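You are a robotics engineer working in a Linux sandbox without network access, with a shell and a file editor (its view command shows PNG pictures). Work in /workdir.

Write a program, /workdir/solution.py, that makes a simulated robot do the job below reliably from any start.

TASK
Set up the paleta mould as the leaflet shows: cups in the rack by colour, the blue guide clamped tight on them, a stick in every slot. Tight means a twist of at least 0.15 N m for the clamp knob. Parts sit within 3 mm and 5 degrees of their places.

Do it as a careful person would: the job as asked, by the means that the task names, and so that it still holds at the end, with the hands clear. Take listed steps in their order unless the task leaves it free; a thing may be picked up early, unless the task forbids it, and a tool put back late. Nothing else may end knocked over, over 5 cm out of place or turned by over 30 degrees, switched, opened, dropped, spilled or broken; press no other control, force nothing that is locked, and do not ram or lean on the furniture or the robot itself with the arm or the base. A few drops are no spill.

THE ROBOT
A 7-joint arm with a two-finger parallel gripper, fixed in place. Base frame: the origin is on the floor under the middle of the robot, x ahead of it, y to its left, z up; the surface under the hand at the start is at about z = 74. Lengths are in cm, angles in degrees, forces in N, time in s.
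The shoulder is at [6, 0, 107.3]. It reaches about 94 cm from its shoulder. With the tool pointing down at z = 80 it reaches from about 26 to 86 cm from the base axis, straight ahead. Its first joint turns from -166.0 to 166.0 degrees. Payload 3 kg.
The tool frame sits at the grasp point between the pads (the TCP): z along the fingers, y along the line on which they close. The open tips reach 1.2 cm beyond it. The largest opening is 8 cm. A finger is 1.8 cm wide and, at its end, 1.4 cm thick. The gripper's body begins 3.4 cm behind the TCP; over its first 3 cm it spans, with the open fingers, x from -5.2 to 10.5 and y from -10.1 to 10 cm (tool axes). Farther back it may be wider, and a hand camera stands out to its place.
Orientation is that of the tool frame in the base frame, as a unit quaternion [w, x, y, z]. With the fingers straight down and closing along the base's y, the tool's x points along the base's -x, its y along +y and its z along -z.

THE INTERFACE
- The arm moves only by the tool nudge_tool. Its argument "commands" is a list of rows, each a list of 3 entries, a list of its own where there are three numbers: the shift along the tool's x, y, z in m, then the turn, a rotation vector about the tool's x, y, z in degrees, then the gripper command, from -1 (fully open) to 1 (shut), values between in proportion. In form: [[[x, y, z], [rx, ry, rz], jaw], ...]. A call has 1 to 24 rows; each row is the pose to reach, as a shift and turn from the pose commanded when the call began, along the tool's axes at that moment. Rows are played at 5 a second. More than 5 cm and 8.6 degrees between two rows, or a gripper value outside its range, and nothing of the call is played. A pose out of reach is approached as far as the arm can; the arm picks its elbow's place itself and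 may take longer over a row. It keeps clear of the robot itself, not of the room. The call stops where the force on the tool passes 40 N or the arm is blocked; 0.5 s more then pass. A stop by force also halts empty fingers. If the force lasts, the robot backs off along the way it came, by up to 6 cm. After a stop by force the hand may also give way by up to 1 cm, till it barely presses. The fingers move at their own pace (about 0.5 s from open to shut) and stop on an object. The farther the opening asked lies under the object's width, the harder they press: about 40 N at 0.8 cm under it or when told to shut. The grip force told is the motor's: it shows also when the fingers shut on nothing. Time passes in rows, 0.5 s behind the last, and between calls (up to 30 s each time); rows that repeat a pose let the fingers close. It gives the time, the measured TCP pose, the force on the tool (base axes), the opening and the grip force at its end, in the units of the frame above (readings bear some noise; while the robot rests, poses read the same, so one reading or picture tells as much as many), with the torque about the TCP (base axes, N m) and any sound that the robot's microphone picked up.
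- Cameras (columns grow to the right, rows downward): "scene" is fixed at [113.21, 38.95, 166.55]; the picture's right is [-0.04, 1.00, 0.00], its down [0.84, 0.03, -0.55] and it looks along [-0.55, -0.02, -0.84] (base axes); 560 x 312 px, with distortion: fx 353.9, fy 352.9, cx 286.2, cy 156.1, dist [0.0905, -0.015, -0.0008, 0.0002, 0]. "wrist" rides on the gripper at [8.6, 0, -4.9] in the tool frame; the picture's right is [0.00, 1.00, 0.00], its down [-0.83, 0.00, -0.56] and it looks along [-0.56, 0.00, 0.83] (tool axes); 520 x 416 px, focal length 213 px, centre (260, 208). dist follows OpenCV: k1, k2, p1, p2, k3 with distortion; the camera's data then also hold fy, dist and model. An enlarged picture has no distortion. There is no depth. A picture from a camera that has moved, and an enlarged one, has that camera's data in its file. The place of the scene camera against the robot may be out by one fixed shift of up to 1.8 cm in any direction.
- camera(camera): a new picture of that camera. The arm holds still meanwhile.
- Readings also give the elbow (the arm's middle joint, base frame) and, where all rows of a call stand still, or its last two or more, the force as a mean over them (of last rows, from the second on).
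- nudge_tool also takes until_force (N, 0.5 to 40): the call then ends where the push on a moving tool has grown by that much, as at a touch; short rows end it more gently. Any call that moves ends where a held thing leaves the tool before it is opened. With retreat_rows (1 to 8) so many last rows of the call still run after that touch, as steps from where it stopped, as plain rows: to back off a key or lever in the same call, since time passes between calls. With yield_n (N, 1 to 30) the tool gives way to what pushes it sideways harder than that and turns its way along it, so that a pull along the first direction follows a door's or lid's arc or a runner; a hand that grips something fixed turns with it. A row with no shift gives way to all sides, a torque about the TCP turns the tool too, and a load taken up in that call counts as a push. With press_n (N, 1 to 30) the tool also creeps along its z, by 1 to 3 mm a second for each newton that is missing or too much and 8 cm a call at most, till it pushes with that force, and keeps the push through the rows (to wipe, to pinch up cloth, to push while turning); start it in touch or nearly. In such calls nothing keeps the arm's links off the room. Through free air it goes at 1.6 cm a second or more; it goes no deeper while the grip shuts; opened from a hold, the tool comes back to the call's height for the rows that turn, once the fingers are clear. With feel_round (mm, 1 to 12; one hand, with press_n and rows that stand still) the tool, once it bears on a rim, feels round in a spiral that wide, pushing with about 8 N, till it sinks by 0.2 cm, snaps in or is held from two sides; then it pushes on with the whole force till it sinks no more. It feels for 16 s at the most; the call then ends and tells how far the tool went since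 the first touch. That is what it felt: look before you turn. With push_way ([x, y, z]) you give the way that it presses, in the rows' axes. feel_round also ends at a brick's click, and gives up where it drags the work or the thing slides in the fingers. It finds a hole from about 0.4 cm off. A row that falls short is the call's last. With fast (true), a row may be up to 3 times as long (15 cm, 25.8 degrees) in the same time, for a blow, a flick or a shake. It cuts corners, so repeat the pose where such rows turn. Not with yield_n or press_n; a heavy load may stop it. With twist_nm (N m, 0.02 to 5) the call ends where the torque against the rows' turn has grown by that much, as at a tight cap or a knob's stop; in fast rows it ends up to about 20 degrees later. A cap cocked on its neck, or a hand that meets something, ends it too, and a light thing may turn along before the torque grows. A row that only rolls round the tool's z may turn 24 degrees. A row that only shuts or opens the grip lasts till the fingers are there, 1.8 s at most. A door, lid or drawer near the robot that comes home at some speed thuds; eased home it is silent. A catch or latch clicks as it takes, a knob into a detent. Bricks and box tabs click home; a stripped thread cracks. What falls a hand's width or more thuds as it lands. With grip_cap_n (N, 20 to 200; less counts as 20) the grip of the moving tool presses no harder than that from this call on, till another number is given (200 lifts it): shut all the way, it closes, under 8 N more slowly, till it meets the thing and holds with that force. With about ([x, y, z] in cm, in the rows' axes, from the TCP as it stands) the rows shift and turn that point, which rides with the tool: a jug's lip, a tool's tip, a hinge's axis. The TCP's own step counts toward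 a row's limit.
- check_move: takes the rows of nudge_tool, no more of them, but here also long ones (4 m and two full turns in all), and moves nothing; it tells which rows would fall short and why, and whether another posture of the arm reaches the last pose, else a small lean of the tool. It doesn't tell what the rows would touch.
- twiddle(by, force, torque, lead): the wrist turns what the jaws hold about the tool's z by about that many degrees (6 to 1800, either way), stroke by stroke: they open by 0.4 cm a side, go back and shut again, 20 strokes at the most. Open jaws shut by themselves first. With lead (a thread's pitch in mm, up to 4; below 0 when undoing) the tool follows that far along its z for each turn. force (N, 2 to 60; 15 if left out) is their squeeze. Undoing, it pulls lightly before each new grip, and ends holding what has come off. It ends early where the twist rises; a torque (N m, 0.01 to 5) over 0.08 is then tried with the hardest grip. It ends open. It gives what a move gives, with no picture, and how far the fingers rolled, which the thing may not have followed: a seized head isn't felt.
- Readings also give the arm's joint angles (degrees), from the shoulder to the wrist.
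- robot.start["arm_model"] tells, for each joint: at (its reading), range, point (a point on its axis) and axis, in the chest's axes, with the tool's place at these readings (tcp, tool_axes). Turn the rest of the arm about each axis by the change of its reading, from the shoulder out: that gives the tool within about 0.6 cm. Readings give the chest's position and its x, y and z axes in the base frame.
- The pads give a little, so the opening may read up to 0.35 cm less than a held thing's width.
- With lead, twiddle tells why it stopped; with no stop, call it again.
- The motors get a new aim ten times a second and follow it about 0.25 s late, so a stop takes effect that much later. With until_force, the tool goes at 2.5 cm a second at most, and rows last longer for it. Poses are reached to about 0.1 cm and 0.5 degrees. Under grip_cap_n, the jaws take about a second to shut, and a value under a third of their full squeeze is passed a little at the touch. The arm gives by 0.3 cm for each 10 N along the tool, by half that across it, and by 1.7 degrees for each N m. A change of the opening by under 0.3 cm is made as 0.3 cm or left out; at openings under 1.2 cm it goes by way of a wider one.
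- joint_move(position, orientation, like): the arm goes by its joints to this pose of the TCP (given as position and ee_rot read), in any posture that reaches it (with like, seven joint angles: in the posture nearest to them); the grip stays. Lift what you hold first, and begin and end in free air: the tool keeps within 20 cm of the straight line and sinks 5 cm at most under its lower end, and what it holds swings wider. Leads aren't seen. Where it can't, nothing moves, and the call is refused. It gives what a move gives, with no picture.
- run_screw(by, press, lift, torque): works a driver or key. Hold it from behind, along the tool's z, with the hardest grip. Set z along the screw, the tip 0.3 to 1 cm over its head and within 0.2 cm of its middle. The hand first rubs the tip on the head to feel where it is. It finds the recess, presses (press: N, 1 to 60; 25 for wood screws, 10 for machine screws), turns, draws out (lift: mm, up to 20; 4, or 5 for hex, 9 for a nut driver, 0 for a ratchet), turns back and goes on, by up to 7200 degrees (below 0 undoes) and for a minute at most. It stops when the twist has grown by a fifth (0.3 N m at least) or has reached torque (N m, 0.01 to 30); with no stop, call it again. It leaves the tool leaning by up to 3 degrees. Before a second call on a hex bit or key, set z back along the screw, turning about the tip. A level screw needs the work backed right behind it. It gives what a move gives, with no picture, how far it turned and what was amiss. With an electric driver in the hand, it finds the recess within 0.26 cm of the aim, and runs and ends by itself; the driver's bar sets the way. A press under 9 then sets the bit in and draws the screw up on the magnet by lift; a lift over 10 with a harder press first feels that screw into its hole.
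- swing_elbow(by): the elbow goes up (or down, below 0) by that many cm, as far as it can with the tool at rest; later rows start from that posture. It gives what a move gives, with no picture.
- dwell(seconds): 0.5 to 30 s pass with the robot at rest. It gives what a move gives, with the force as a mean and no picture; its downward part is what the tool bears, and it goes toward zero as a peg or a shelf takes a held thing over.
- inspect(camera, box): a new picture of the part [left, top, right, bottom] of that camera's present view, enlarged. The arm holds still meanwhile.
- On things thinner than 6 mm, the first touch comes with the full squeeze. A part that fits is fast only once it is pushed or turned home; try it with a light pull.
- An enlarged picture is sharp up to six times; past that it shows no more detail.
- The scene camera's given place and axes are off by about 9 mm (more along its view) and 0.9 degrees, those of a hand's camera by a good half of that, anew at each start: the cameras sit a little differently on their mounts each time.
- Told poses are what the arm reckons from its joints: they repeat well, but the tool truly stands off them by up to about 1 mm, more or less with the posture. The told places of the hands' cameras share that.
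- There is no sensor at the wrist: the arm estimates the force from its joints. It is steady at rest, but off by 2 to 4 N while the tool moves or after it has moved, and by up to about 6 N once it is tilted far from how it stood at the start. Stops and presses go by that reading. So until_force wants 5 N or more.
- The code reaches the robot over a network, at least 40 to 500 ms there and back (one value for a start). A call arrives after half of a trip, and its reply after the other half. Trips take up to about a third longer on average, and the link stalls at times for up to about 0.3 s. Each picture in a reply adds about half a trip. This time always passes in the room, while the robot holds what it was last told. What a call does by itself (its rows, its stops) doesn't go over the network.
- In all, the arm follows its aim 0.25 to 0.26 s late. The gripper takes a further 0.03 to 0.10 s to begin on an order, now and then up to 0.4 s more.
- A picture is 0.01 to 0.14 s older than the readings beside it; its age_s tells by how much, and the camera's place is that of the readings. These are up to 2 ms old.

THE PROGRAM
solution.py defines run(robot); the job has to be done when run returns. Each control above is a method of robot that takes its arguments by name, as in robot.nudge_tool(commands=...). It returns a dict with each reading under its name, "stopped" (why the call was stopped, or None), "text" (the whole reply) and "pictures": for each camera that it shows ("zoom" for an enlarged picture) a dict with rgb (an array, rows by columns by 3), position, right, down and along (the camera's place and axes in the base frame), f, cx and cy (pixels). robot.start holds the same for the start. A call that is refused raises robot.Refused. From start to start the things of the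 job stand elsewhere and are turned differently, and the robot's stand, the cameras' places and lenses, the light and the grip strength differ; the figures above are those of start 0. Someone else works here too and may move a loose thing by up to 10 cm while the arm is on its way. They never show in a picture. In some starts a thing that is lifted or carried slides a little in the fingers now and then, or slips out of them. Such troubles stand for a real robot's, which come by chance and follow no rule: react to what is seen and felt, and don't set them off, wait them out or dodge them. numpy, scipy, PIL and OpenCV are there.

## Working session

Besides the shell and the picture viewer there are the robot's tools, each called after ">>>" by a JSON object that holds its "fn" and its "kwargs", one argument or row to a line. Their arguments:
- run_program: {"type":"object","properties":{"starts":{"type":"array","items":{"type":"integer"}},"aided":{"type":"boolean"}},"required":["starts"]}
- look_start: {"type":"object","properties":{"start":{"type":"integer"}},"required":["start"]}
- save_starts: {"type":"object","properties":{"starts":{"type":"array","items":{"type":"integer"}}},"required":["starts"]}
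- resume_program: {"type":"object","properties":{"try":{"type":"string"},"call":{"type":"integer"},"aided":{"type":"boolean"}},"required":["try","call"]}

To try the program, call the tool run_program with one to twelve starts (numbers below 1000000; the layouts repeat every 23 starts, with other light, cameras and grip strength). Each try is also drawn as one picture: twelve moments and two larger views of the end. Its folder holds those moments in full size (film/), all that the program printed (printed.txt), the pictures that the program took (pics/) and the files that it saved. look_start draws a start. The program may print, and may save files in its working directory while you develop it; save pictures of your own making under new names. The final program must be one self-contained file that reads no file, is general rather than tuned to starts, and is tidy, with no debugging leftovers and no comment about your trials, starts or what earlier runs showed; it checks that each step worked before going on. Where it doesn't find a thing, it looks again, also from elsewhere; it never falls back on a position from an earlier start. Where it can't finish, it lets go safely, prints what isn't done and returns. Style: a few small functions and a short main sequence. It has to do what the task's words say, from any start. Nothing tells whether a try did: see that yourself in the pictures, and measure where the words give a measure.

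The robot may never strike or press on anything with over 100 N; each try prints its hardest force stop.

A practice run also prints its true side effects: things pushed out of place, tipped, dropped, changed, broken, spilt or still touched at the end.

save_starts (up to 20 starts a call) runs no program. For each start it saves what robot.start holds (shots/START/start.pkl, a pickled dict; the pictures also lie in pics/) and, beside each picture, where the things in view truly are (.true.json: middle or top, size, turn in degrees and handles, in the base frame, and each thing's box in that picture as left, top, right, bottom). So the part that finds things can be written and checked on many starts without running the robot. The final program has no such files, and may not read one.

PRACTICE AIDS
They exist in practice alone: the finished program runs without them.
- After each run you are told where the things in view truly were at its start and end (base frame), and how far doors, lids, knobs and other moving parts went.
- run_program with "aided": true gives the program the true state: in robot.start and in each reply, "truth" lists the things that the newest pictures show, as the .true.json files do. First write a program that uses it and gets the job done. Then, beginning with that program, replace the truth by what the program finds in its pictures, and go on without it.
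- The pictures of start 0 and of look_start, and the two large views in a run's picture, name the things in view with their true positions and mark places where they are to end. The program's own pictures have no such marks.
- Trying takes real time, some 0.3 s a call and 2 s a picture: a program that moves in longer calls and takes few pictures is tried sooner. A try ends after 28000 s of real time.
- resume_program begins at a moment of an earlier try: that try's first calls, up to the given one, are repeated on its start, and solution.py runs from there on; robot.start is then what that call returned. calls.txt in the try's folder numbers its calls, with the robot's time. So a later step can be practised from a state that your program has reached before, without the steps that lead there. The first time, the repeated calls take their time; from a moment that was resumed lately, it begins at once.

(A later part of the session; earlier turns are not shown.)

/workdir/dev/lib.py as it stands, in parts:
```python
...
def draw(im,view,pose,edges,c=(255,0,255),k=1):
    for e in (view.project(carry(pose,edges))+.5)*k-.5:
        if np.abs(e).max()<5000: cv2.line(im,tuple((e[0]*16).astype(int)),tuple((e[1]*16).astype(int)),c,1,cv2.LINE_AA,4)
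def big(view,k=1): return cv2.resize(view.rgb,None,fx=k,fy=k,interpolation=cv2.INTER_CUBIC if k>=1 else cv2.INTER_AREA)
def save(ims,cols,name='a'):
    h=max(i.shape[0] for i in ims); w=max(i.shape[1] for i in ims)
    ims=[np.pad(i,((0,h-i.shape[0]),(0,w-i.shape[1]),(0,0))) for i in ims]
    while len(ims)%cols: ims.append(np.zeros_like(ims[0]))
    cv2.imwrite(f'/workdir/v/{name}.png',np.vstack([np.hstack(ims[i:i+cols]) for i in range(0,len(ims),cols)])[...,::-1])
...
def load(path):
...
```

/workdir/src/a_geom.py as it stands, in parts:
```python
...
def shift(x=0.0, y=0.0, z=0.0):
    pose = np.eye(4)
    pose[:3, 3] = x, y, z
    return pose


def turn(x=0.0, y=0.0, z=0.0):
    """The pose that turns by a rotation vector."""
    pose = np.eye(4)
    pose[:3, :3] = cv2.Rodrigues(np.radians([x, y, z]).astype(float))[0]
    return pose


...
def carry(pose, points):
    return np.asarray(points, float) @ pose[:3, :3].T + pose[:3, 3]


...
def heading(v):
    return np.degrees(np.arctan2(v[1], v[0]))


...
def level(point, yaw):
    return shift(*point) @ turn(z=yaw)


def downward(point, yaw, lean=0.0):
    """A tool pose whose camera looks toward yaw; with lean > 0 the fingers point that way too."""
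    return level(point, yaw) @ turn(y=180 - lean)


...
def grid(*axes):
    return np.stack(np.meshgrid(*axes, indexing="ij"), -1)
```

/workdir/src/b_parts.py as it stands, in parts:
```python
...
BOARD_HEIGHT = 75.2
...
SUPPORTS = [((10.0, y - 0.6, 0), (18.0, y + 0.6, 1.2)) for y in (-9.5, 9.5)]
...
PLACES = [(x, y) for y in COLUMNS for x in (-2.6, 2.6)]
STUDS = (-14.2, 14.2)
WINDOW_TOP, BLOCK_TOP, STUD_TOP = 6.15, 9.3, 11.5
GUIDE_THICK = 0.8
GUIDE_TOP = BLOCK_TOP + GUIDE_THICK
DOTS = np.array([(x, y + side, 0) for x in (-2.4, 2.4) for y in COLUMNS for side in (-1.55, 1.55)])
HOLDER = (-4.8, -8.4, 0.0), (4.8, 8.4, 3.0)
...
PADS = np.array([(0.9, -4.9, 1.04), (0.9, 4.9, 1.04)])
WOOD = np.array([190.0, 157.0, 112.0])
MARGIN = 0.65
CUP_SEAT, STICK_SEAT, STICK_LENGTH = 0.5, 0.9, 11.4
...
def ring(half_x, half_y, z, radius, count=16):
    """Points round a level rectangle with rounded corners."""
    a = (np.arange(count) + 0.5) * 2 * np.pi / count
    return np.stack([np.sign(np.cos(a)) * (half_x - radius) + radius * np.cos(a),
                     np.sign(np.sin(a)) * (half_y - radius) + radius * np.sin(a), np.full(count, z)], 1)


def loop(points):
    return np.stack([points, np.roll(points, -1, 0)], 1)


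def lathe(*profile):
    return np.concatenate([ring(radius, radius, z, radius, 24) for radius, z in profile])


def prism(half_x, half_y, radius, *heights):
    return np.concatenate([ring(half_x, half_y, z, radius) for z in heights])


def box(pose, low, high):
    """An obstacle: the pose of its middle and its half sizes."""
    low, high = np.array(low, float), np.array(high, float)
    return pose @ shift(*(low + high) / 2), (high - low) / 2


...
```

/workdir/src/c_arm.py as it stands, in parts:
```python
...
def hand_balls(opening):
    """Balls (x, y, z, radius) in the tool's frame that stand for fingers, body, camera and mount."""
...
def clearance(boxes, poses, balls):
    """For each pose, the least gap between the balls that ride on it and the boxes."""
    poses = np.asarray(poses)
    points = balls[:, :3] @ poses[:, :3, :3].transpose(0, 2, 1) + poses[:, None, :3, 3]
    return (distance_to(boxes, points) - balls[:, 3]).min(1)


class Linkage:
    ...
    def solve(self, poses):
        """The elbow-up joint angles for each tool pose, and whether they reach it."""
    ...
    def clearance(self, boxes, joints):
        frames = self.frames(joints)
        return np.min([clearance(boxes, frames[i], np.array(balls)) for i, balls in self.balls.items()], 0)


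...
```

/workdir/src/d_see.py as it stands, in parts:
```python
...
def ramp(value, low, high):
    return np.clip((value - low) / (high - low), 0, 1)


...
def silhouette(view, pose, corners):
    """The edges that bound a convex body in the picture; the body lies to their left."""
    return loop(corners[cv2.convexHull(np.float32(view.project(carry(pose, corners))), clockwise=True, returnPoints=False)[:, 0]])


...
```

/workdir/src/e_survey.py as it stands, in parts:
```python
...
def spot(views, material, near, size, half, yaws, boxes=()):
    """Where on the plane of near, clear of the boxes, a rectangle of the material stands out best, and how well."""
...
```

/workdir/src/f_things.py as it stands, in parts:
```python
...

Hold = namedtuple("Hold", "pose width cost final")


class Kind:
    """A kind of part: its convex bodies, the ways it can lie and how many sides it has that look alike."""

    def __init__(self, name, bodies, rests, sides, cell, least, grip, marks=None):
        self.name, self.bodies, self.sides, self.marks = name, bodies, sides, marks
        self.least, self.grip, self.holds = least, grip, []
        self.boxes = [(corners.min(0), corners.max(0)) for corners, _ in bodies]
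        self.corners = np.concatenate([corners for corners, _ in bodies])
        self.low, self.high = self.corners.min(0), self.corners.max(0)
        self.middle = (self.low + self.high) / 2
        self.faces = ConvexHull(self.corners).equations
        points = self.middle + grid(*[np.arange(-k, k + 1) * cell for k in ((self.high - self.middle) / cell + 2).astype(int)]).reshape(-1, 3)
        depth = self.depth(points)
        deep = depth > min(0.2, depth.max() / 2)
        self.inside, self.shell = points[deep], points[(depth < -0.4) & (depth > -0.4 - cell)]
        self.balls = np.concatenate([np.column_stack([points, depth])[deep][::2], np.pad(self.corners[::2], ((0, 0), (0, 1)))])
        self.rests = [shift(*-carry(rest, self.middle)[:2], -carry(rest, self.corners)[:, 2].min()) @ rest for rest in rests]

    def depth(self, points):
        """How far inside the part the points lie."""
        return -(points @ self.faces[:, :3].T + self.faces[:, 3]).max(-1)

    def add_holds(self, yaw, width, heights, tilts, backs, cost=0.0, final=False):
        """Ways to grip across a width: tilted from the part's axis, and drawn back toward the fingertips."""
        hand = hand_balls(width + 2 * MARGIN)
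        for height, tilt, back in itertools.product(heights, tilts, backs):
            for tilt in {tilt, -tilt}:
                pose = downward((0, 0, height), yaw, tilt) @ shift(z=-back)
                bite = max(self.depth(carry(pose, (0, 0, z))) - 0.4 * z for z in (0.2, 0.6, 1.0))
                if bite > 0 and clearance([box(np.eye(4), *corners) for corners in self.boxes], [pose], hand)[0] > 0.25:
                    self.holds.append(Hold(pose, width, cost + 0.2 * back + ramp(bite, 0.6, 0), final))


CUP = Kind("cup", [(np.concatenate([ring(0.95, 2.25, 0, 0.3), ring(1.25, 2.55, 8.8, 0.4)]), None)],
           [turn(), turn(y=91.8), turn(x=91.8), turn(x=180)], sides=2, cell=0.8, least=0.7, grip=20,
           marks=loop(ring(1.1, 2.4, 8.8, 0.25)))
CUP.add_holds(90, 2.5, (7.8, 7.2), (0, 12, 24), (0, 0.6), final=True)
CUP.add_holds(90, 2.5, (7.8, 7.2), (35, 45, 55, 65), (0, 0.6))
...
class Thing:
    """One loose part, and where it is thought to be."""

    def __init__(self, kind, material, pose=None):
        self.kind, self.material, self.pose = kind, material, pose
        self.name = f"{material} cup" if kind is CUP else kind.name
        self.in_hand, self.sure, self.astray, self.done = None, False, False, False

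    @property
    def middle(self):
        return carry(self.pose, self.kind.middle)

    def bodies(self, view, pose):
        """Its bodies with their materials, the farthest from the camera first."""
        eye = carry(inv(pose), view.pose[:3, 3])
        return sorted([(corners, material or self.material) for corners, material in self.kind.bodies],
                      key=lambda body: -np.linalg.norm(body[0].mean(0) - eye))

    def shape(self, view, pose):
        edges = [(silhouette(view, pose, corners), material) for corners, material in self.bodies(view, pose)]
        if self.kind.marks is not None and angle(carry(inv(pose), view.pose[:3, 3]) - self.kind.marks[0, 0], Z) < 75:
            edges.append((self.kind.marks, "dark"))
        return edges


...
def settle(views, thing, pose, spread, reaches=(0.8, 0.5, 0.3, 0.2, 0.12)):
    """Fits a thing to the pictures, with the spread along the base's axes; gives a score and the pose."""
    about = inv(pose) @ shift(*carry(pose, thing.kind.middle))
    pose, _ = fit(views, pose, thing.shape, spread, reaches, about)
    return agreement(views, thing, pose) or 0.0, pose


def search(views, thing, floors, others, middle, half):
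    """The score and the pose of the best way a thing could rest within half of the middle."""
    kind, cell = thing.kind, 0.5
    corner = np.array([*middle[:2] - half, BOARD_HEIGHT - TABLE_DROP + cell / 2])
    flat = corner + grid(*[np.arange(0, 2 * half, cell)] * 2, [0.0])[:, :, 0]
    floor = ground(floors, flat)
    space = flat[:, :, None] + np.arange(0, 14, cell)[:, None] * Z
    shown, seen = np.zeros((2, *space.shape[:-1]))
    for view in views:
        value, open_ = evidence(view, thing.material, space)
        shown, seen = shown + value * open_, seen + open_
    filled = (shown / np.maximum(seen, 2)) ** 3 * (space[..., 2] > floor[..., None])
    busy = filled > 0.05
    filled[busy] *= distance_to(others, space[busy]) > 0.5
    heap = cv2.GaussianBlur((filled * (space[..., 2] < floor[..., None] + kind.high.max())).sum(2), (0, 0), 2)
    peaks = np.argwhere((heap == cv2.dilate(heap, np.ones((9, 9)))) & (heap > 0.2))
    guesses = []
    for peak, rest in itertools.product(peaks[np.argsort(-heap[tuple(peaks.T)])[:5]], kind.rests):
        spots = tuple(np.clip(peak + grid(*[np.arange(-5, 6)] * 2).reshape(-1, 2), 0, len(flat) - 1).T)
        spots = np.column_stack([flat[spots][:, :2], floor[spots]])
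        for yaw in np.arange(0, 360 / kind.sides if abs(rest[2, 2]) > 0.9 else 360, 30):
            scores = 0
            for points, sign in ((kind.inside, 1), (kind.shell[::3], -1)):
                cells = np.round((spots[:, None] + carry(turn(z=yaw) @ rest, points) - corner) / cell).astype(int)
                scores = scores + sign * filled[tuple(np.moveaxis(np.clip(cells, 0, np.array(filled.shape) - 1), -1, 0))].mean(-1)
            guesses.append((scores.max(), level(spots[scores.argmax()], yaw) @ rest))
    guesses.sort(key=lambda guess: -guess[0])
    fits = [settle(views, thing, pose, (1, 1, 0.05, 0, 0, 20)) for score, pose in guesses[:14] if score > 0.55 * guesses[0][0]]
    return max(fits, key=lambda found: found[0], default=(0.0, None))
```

```bash
cd /workdir; python3 - <<'E'
def sub(f,a,b):
    s=open(f).read(); assert a in s,(f,a); open(f,'w').write(s.replace(a,b,1))
F='src/f_things.py'
s=open(F).read()
a=s.index('Hold = namedtuple'); b=s.index('    @property\n    def middle')
s=s[:a]+'''Hold = namedtuple("Hold", "pose width cost final")


class Kind:
    """A kind of part: its convex bodies, the ways it can lie, its seats in the rack and how many sides look alike."""

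    def __init__(self, name, bodies, rests, seats, sides, cell, least, grip, marks=None):
        self.name, self.bodies, self.seats, self.sides, self.marks = name, bodies, seats, sides, marks
        self.least, self.grip, self.holds = least, grip, []
        self.likes = [turn(z=360 * k / sides) for k in range(sides)]
        self.boxes = [(corners.min(0), corners.max(0)) for corners, _ in bodies]
        self.corners = np.concatenate([corners for corners, _ in bodies])
        self.low, self.high = self.corners.min(0), self.corners.max(0)
        self.middle = (self.low + self.high) / 2
        self.faces = ConvexHull(self.corners).equations
        points = self.middle + grid(*[np.arange(-k, k + 1) * cell for k in ((self.high - self.middle) / cell + 2).astype(int)]).reshape(-1, 3)
        depth = self.depth(points)
        deep = depth > min(0.2, depth.max() / 2)
        self.inside, self.shell = points[deep], points[(depth < -0.4) & (depth > -0.4 - cell)]
        self.balls = np.concatenate([np.column_stack([points, depth])[deep][::2], np.pad(self.corners[::2], ((0, 0), (0, 1)))])
        self.rests = [shift(*-carry(rest, self.middle)[:2], -carry(rest, self.corners)[:, 2].min()) @ rest for rest in rests]

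    def depth(self, points):
        """How far inside the part the points lie."""
        return -(points @ self.faces[:, :3].T + self.faces[:, 3]).max(-1)

    def add_holds(self, yaw, width, heights, tilts, backs, cost=0.0, final=False):
        """Ways to grip across a width: tilted from the part's axis, and drawn back toward the fingertips."""
        hand = hand_balls(width + 2 * MARGIN)
        for height, tilt, back in itertools.product(heights, tilts, backs):
            for tilt in {tilt, -tilt}:
                pose = downward((0, 0, height), yaw, tilt) @ shift(z=-back)
                bite = max(self.depth(carry(pose, (0, 0, z))) - 0.4 * z for z in (0.2, 0.6, 1.0))
                if bite > 0 and clearance([box(np.eye(4), *corners) for corners in self.boxes], [pose], hand)[0] > 0.25:
                    self.holds.append(Hold(pose, width, cost + 0.2 * back + ramp(bite, 0.6, 0), final))


def lolly(start):
    """The corners of a stick from that far above its lower end."""
    corners = carry(shift(z=STICK_LENGTH / 2) @ turn(y=90), prism(STICK_LENGTH / 2, 0.5, 0.5, -0.1, 0.1))
    return np.maximum(corners, (-1, -1, start))


def edge_hold(tilt):
    """Pinches a lying stick by its edges, with the fingertips' corners on the ground and the camera over the stick."""
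    tool = downward((0, 0, 0), 0, tilt)
    return Hold(shift(0.1, 0, STICK_LENGTH - 1.0) @ tool @ shift(*-FINGERTIP), 1.0, 1 + abs(tilt - 50) / 30, True)


CUP = Kind("cup", [(np.concatenate([ring(0.95, 2.25, 0, 0.3), ring(1.25, 2.55, 8.8, 0.4)]), None)],
           [turn(), turn(y=91.8), turn(x=91.8), turn(x=180)], [shift(x, y, CUP_SEAT) for x, y in PLACES],
           sides=2, cell=0.8, least=0.7, grip=20, marks=loop(ring(1.1, 2.4, 8.8, 0.25)))
CUP.add_holds(90, 2.5, (7.8, 7.2), (0, 12, 24), (0, 0.6), final=True)
CUP.add_holds(90, 2.5, (7.8, 7.2), (35, 45, 55, 65), (0, 0.6))
CUP.add_holds(0, 5.1, (7.8, 7.2), (0, 12, 24, 35, 45, 55, 65), (0, 0.6), 0.2)
CUP.add_holds(90, 2.4, (2.0, 4.4, 6.5), (60, 75, 90, 105, 120, 135), (0.6, 1.5, 2.1), 0.2)
CUP.add_holds(0, 4.9, (2.0, 4.4, 6.5), (60, 75, 90, 105, 120, 135), (0.3, 0.7), 0.2)
KNOB = Kind("knob", [(lathe((1.3, 0.65), (1.42, 0.85), (1.42, 1.9), (1.25, 2.1)), "black"), (lathe((0.9, 0), (0.9, 0.65)), "brass")],
            [turn(), turn(y=90), turn(x=180)], [shift(0, y, THREAD_START) for y in STUDS],
            sides=24, cell=0.5, least=0.55, grip=200)
KNOB.add_holds(0, 2.8, (1.4,), (0,), (0.25,), final=True)
KNOB.add_holds(0, 2.8, (1.4,), (15, 28, 40, 48), (0.25, 0.6), 0.3, final=True)
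KNOB.add_holds(0, 2.8, (1.4,), (48, 62, 75, 90, 105, 118, 132, 140, 152, 180), (0.25, 0.6, 1.0), 0.3)
GUIDE = Kind("guide", [(prism(3.4, 15.3, 0.05, -GUIDE_THICK, 0), None), (prism(0.55, 2.2, 0.2, 0, 2.2), None)],
             [turn()], [shift(z=GUIDE_TOP)], sides=1, cell=1.0, least=0.5, grip=200,
             marks=np.concatenate([loop(ring(0.385, 0.385, 0, 0.385, 10) + dot) for dot in DOTS]))
GUIDE.add_holds(0, 4.4, (1.5,), (0, 12, 24), (0,), final=True)
GUIDE.add_holds(180, 4.4, (1.5,), (0, 12, 24), (0,), final=True)
STICK = Kind("stick", [(lolly(0), None)], [turn(y=90)], [shift(x, y, STICK_SEAT) for x, y in PLACES],
             sides=2, cell=0.5, least=0.5, grip=40)
STICK.likes += [like @ shift(z=STICK_LENGTH) @ turn(x=180) for like in STICK.likes]
STICK.holds += [Hold(downward((0, y, STICK_LENGTH - 0.3), 90, tilt), 0.2, abs(y), True) for y in (0, 0.3, -0.3) for tilt in (0, 14, -14)]
STICK.holds += [edge_hold(tilt) for tilt in (42, 50, 58, 66)]
STUB = Kind("stick", [(lolly(GUIDE_TOP - STICK_SEAT), None)], [], [], sides=2, cell=0.5, least=0.5, grip=0)


class Thing:
    """One loose part: where it is thought to be, and its seat in the rack once it is there."""

    def __init__(self, kind, material, pose=None):
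        self.kind, self.material, self.pose = kind, material, pose
        self.name = f"{material} cup" if kind is CUP else kind.name
        self.in_hand, self.seat, self.sure, self.astray = None, None, False, False

    @property
    def done(self):
        return self.seat is not None

'''+s[b:]
s=s.replace('''def search(views, thing, floors, others, middle, half):
    """The score and the pose of the best way a thing could rest within half of the middle."""''','''def search_flat(views, thing, others, near, half):
    """Scores and poses for the ways a flat thing could lie within half of near."""
    rest, fits = thing.kind.rests[0], []
    size = np.ptp(carry(rest, thing.kind.corners), axis=0)[:2]
    for height in (-1.1, -0.4, 0.2, 1.0, 2.0, 3.2, 6.3, 9.4, 10.3, 11.8):
        plane = shift(z=BOARD_HEIGHT + height - near[2, 3]) @ near
        pose, score = spot(views, thing.material, plane, size, half, np.arange(-90, 90, 3), others)
        if score > 0.12:
            pose = pose @ rest @ shift(*-np.linalg.solve(rest[:3, :3], rest[2, 3] * Z))
            fits.append(settle(views, thing, pose, (0.6, 0.6, 0.8, 5, 5, 5), (1.0, 0.8, 0.5, 0.3, 0.2, 0.12)))
    return fits


def search(views, thing, floors, others, middle, half):
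    """Scores and poses for the best ways a thing could rest within half of the middle."""''')
s=s.replace("pose = pose @ rest @ shift(*-np.linalg.solve(rest[:3, :3], rest[2, 3] * Z))","pose = pose @ shift(z=-rest[2, 3]) @ rest")
s=s.replace('''    fits = [settle(views, thing, pose, (1, 1, 0.05, 0, 0, 20)) for score, pose in guesses[:14] if score > 0.55 * guesses[0][0]]
    return max(fits, key=lambda found: found[0], default=(0.0, None))''','''    fits = [settle(views, thing, pose, (1, 1, 0.05, 0, 0, 20)) for score, pose in guesses[:14] if score > 0.55 * guesses[0][0]]
    fits.sort(key=lambda found: -found[0])
    leaning = [settle(views, thing, pose, (1, 1, 1, 20, 20, 20), (1.2, 1.2, 0.8, 0.8, 0.5, 0.3, 0.2, 0.12)) for _, pose in fits[:4]]
    return fits + [(score - 0.06, pose) for score, pose in leaning]''')
open(F,'w').write(s)
B='src/b_parts.py'
sub(B,"GUIDE_TOP = BLOCK_TOP + GUIDE_THICK\n","GUIDE_TOP, THREAD_START = BLOCK_TOP + GUIDE_THICK, STUD_TOP - 0.75\n")
sub(B,"WOOD = np.array","FINGERTIP = np.array([-0.9, 0.0, 1.1])\nWOOD = np.array")
E
cat > dev/o24.py <<'E'
import sys,re; sys.path.insert(0,'/workdir/dev')
from lib import *
import time
L=load('runs/024_start1/log.pkl'); rack=L['rack']; print(L['p'])
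p=np.array(L['p']['centre']); t=Thing(STICK,'stick')
others=[box(rack,*c) for c in SUPPORTS]+[box(q,*STICK.boxes[0]) for k,m,q,d in L['things'] if k=='stick' and q is not None and q[2,2]>.9]
ims=[]
for name,views,near,half in (('wide',L['wide'][:3],level(p+[5,-4,0],heading(rack[:3,0])),25),('near',L['wide'][3:],level(p+[5,-4,0],0),25),('close',L['close'][3:],level(p,0),9),('all',L['wide'][:3]+L['scene'][:1],rack@shift(8),62)):
    t0=time.time(); fits=search_flat(views,t,others,near,half)
    print(name,round(time.time()-t0,1))
    for sc,pose in sorted(fits,key=lambda f:-f[0])[:6]: print('   ',round(sc,2),carry(pose,STICK.middle)-p,pose[:3,2],pose[2,:2])
    sc,pose=max(fits,key=lambda f:f[0])
    if name=='close':
        for v in views:
            im=big(v); draw(im,v,pose,silhouette(v,pose,STICK.corners)); ims.append(im)
save(ims,3)
L=load('runs/021_start6/log.pkl'); rack=L['rack']
for mat in ('stick','wood'):
  for i,v in enumerate(L['placed']):
    r=[]
    for j in (i,i+1,i+2):
        if j<8:
            seat=rack@shift(-.09,-.08)@STICK.seats[j]
            sc,pose=settle([v],Thing(STUB,mat),seat,(.15,.15,.3,1,1,1),(.3,.2,.12)); r+=[sc,pose[2,3]-seat[2,3]]
    print(mat,i,np.array(r))
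E
python3 dev/o24.py
```

```text
{'name': 'paleta stick', 'centre': [46.6, -6.6, 75.4], 'size': [1.0, 0.2, 11.4], 'yaw': 86.0, 'tilt': 96, 'foot_top_z': [74.7, 76.0]}
wide 0.9
    0.87 [-0.05 -0.09 -0.06] [ 0.99 -0.07  0.09] [-1. -0.]
    0.87 [-0.05 -0.09 -0.08] [ 0.99 -0.07  0.09] [-1.  0.]
    0.87 [-0.05 -0.09 -0.07] [ 0.99 -0.07  0.09] [-1.  0.]
    0.87 [-0.05 -0.09 -0.08] [ 0.99 -0.07  0.09] [-1. -0.]
    0.87 [-0.05 -0.09 -0.09] [ 0.99 -0.07  0.09] [-1. -0.]
    0.7 [0.83 0.88 5.48] [ 1.   -0.07  0.06] [-1.   -0.02]
near 0.8
    0.85 [-0.07 -0.07 -0.15] [ 0.99 -0.07  0.1 ] [-1.   -0.01]
    0.85 [-0.07 -0.07 -0.15] [ 0.99 -0.07  0.1 ] [-1.   -0.01]
    0.75 [5.63 3.97 5.87] [-0.   -1.   -0.01] [-0.94  0.33]
    0.72 [18.98 -7.66 11.65] [ 1.    0.04 -0.  ] [-1. -0.]
    0.67 [ -4.75 -11.8    1.9 ] [-0.04 -1.    0.  ] [-1.    0.03]
    0.67 [ -4.77 -12.37   1.87] [-0.04 -1.   -0.  ] [-1.    0.04]
close 0.5
    0.84 [-0.07 -0.07 -0.18] [ 0.99 -0.07  0.1 ] [-1.   -0.01]
    0.84 [-0.07 -0.07 -0.18] [ 0.99 -0.07  0.1 ] [-1.   -0.01]
    0.84 [-0.07 -0.07 -0.18] [ 0.99 -0.07  0.1 ] [-1.   -0.01]
    0.53 [-4.64 -3.38  1.74] [ 0.1  -0.99 -0.01] [-1.  0.]
    0.53 [ 0.21 -0.09  2.51] [ 1.   -0.07 -0.04] [-1.   -0.03]
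    0.52 [-0.18 -2.08 -0.39] [ 0. -1.  0.] [-1.    0.01]
all 3.9
    0.81 [-0.04 -0.09 -0.06] [ 0.99 -0.07  0.09] [-1.   -0.01]
    0.81 [-0.04 -0.09 -0.06] [ 0.99 -0.07  0.09] [-1.   -0.01]
    0.81 [-0.04 -0.09 -0.07] [ 0.99 -0.07  0.09] [-1.   -0.01]
    0.81 [-0.04 -0.09 -0.07] [ 0.99 -0.07  0.09] [-1.   -0.01]
    0.67 [ 6.68 31.49  8.92] [-0.   -1.    0.01] [-1.    0.01]
    0.66 [ 8.42 39.89  2.83] [ 0.01 -1.   -0.03] [-1. -0.]
stick 0 [ 0.88 -0.01  0.   -0.13  0.    0.  ]
stick 1 [ 0.91 -0.01  0.    0.    0.    0.  ]
stick 2 [ 0.92 -0.    0.07 -0.04  0.    0.  ]
stick 3 [0.88 0.03 0.   0.   0.   0.  ]
stick 4 [ 0.94 -0.03  0.   -0.11  0.    0.  ]
stick 5 [0.89 0.   0.   0.   0.   0.  ]
stick 6 [ 0.95 -0.03  0.   -0.08]
stick 7 [ 0.93 -0.08]
wood 0 [ 0.81 -0.01  0.   -0.13  0.    0.  ]
wood 1 [ 0.9  -0.01  0.    0.    0.    0.  ]
wood 2 [ 0.89 -0.    0.07 -0.04  0.    0.  ]
wood 3 [0.87 0.03 0.   0.   0.   0.  ]
wood 4 [ 0.92 -0.03  0.   -0.11  0.    0.  ]
wood 5 [0.88 0.   0.   0.   0.   0.  ]
wood 6 [ 0.94 -0.03  0.   -0.08]
wood 7 [ 0.92 -0.08]
```

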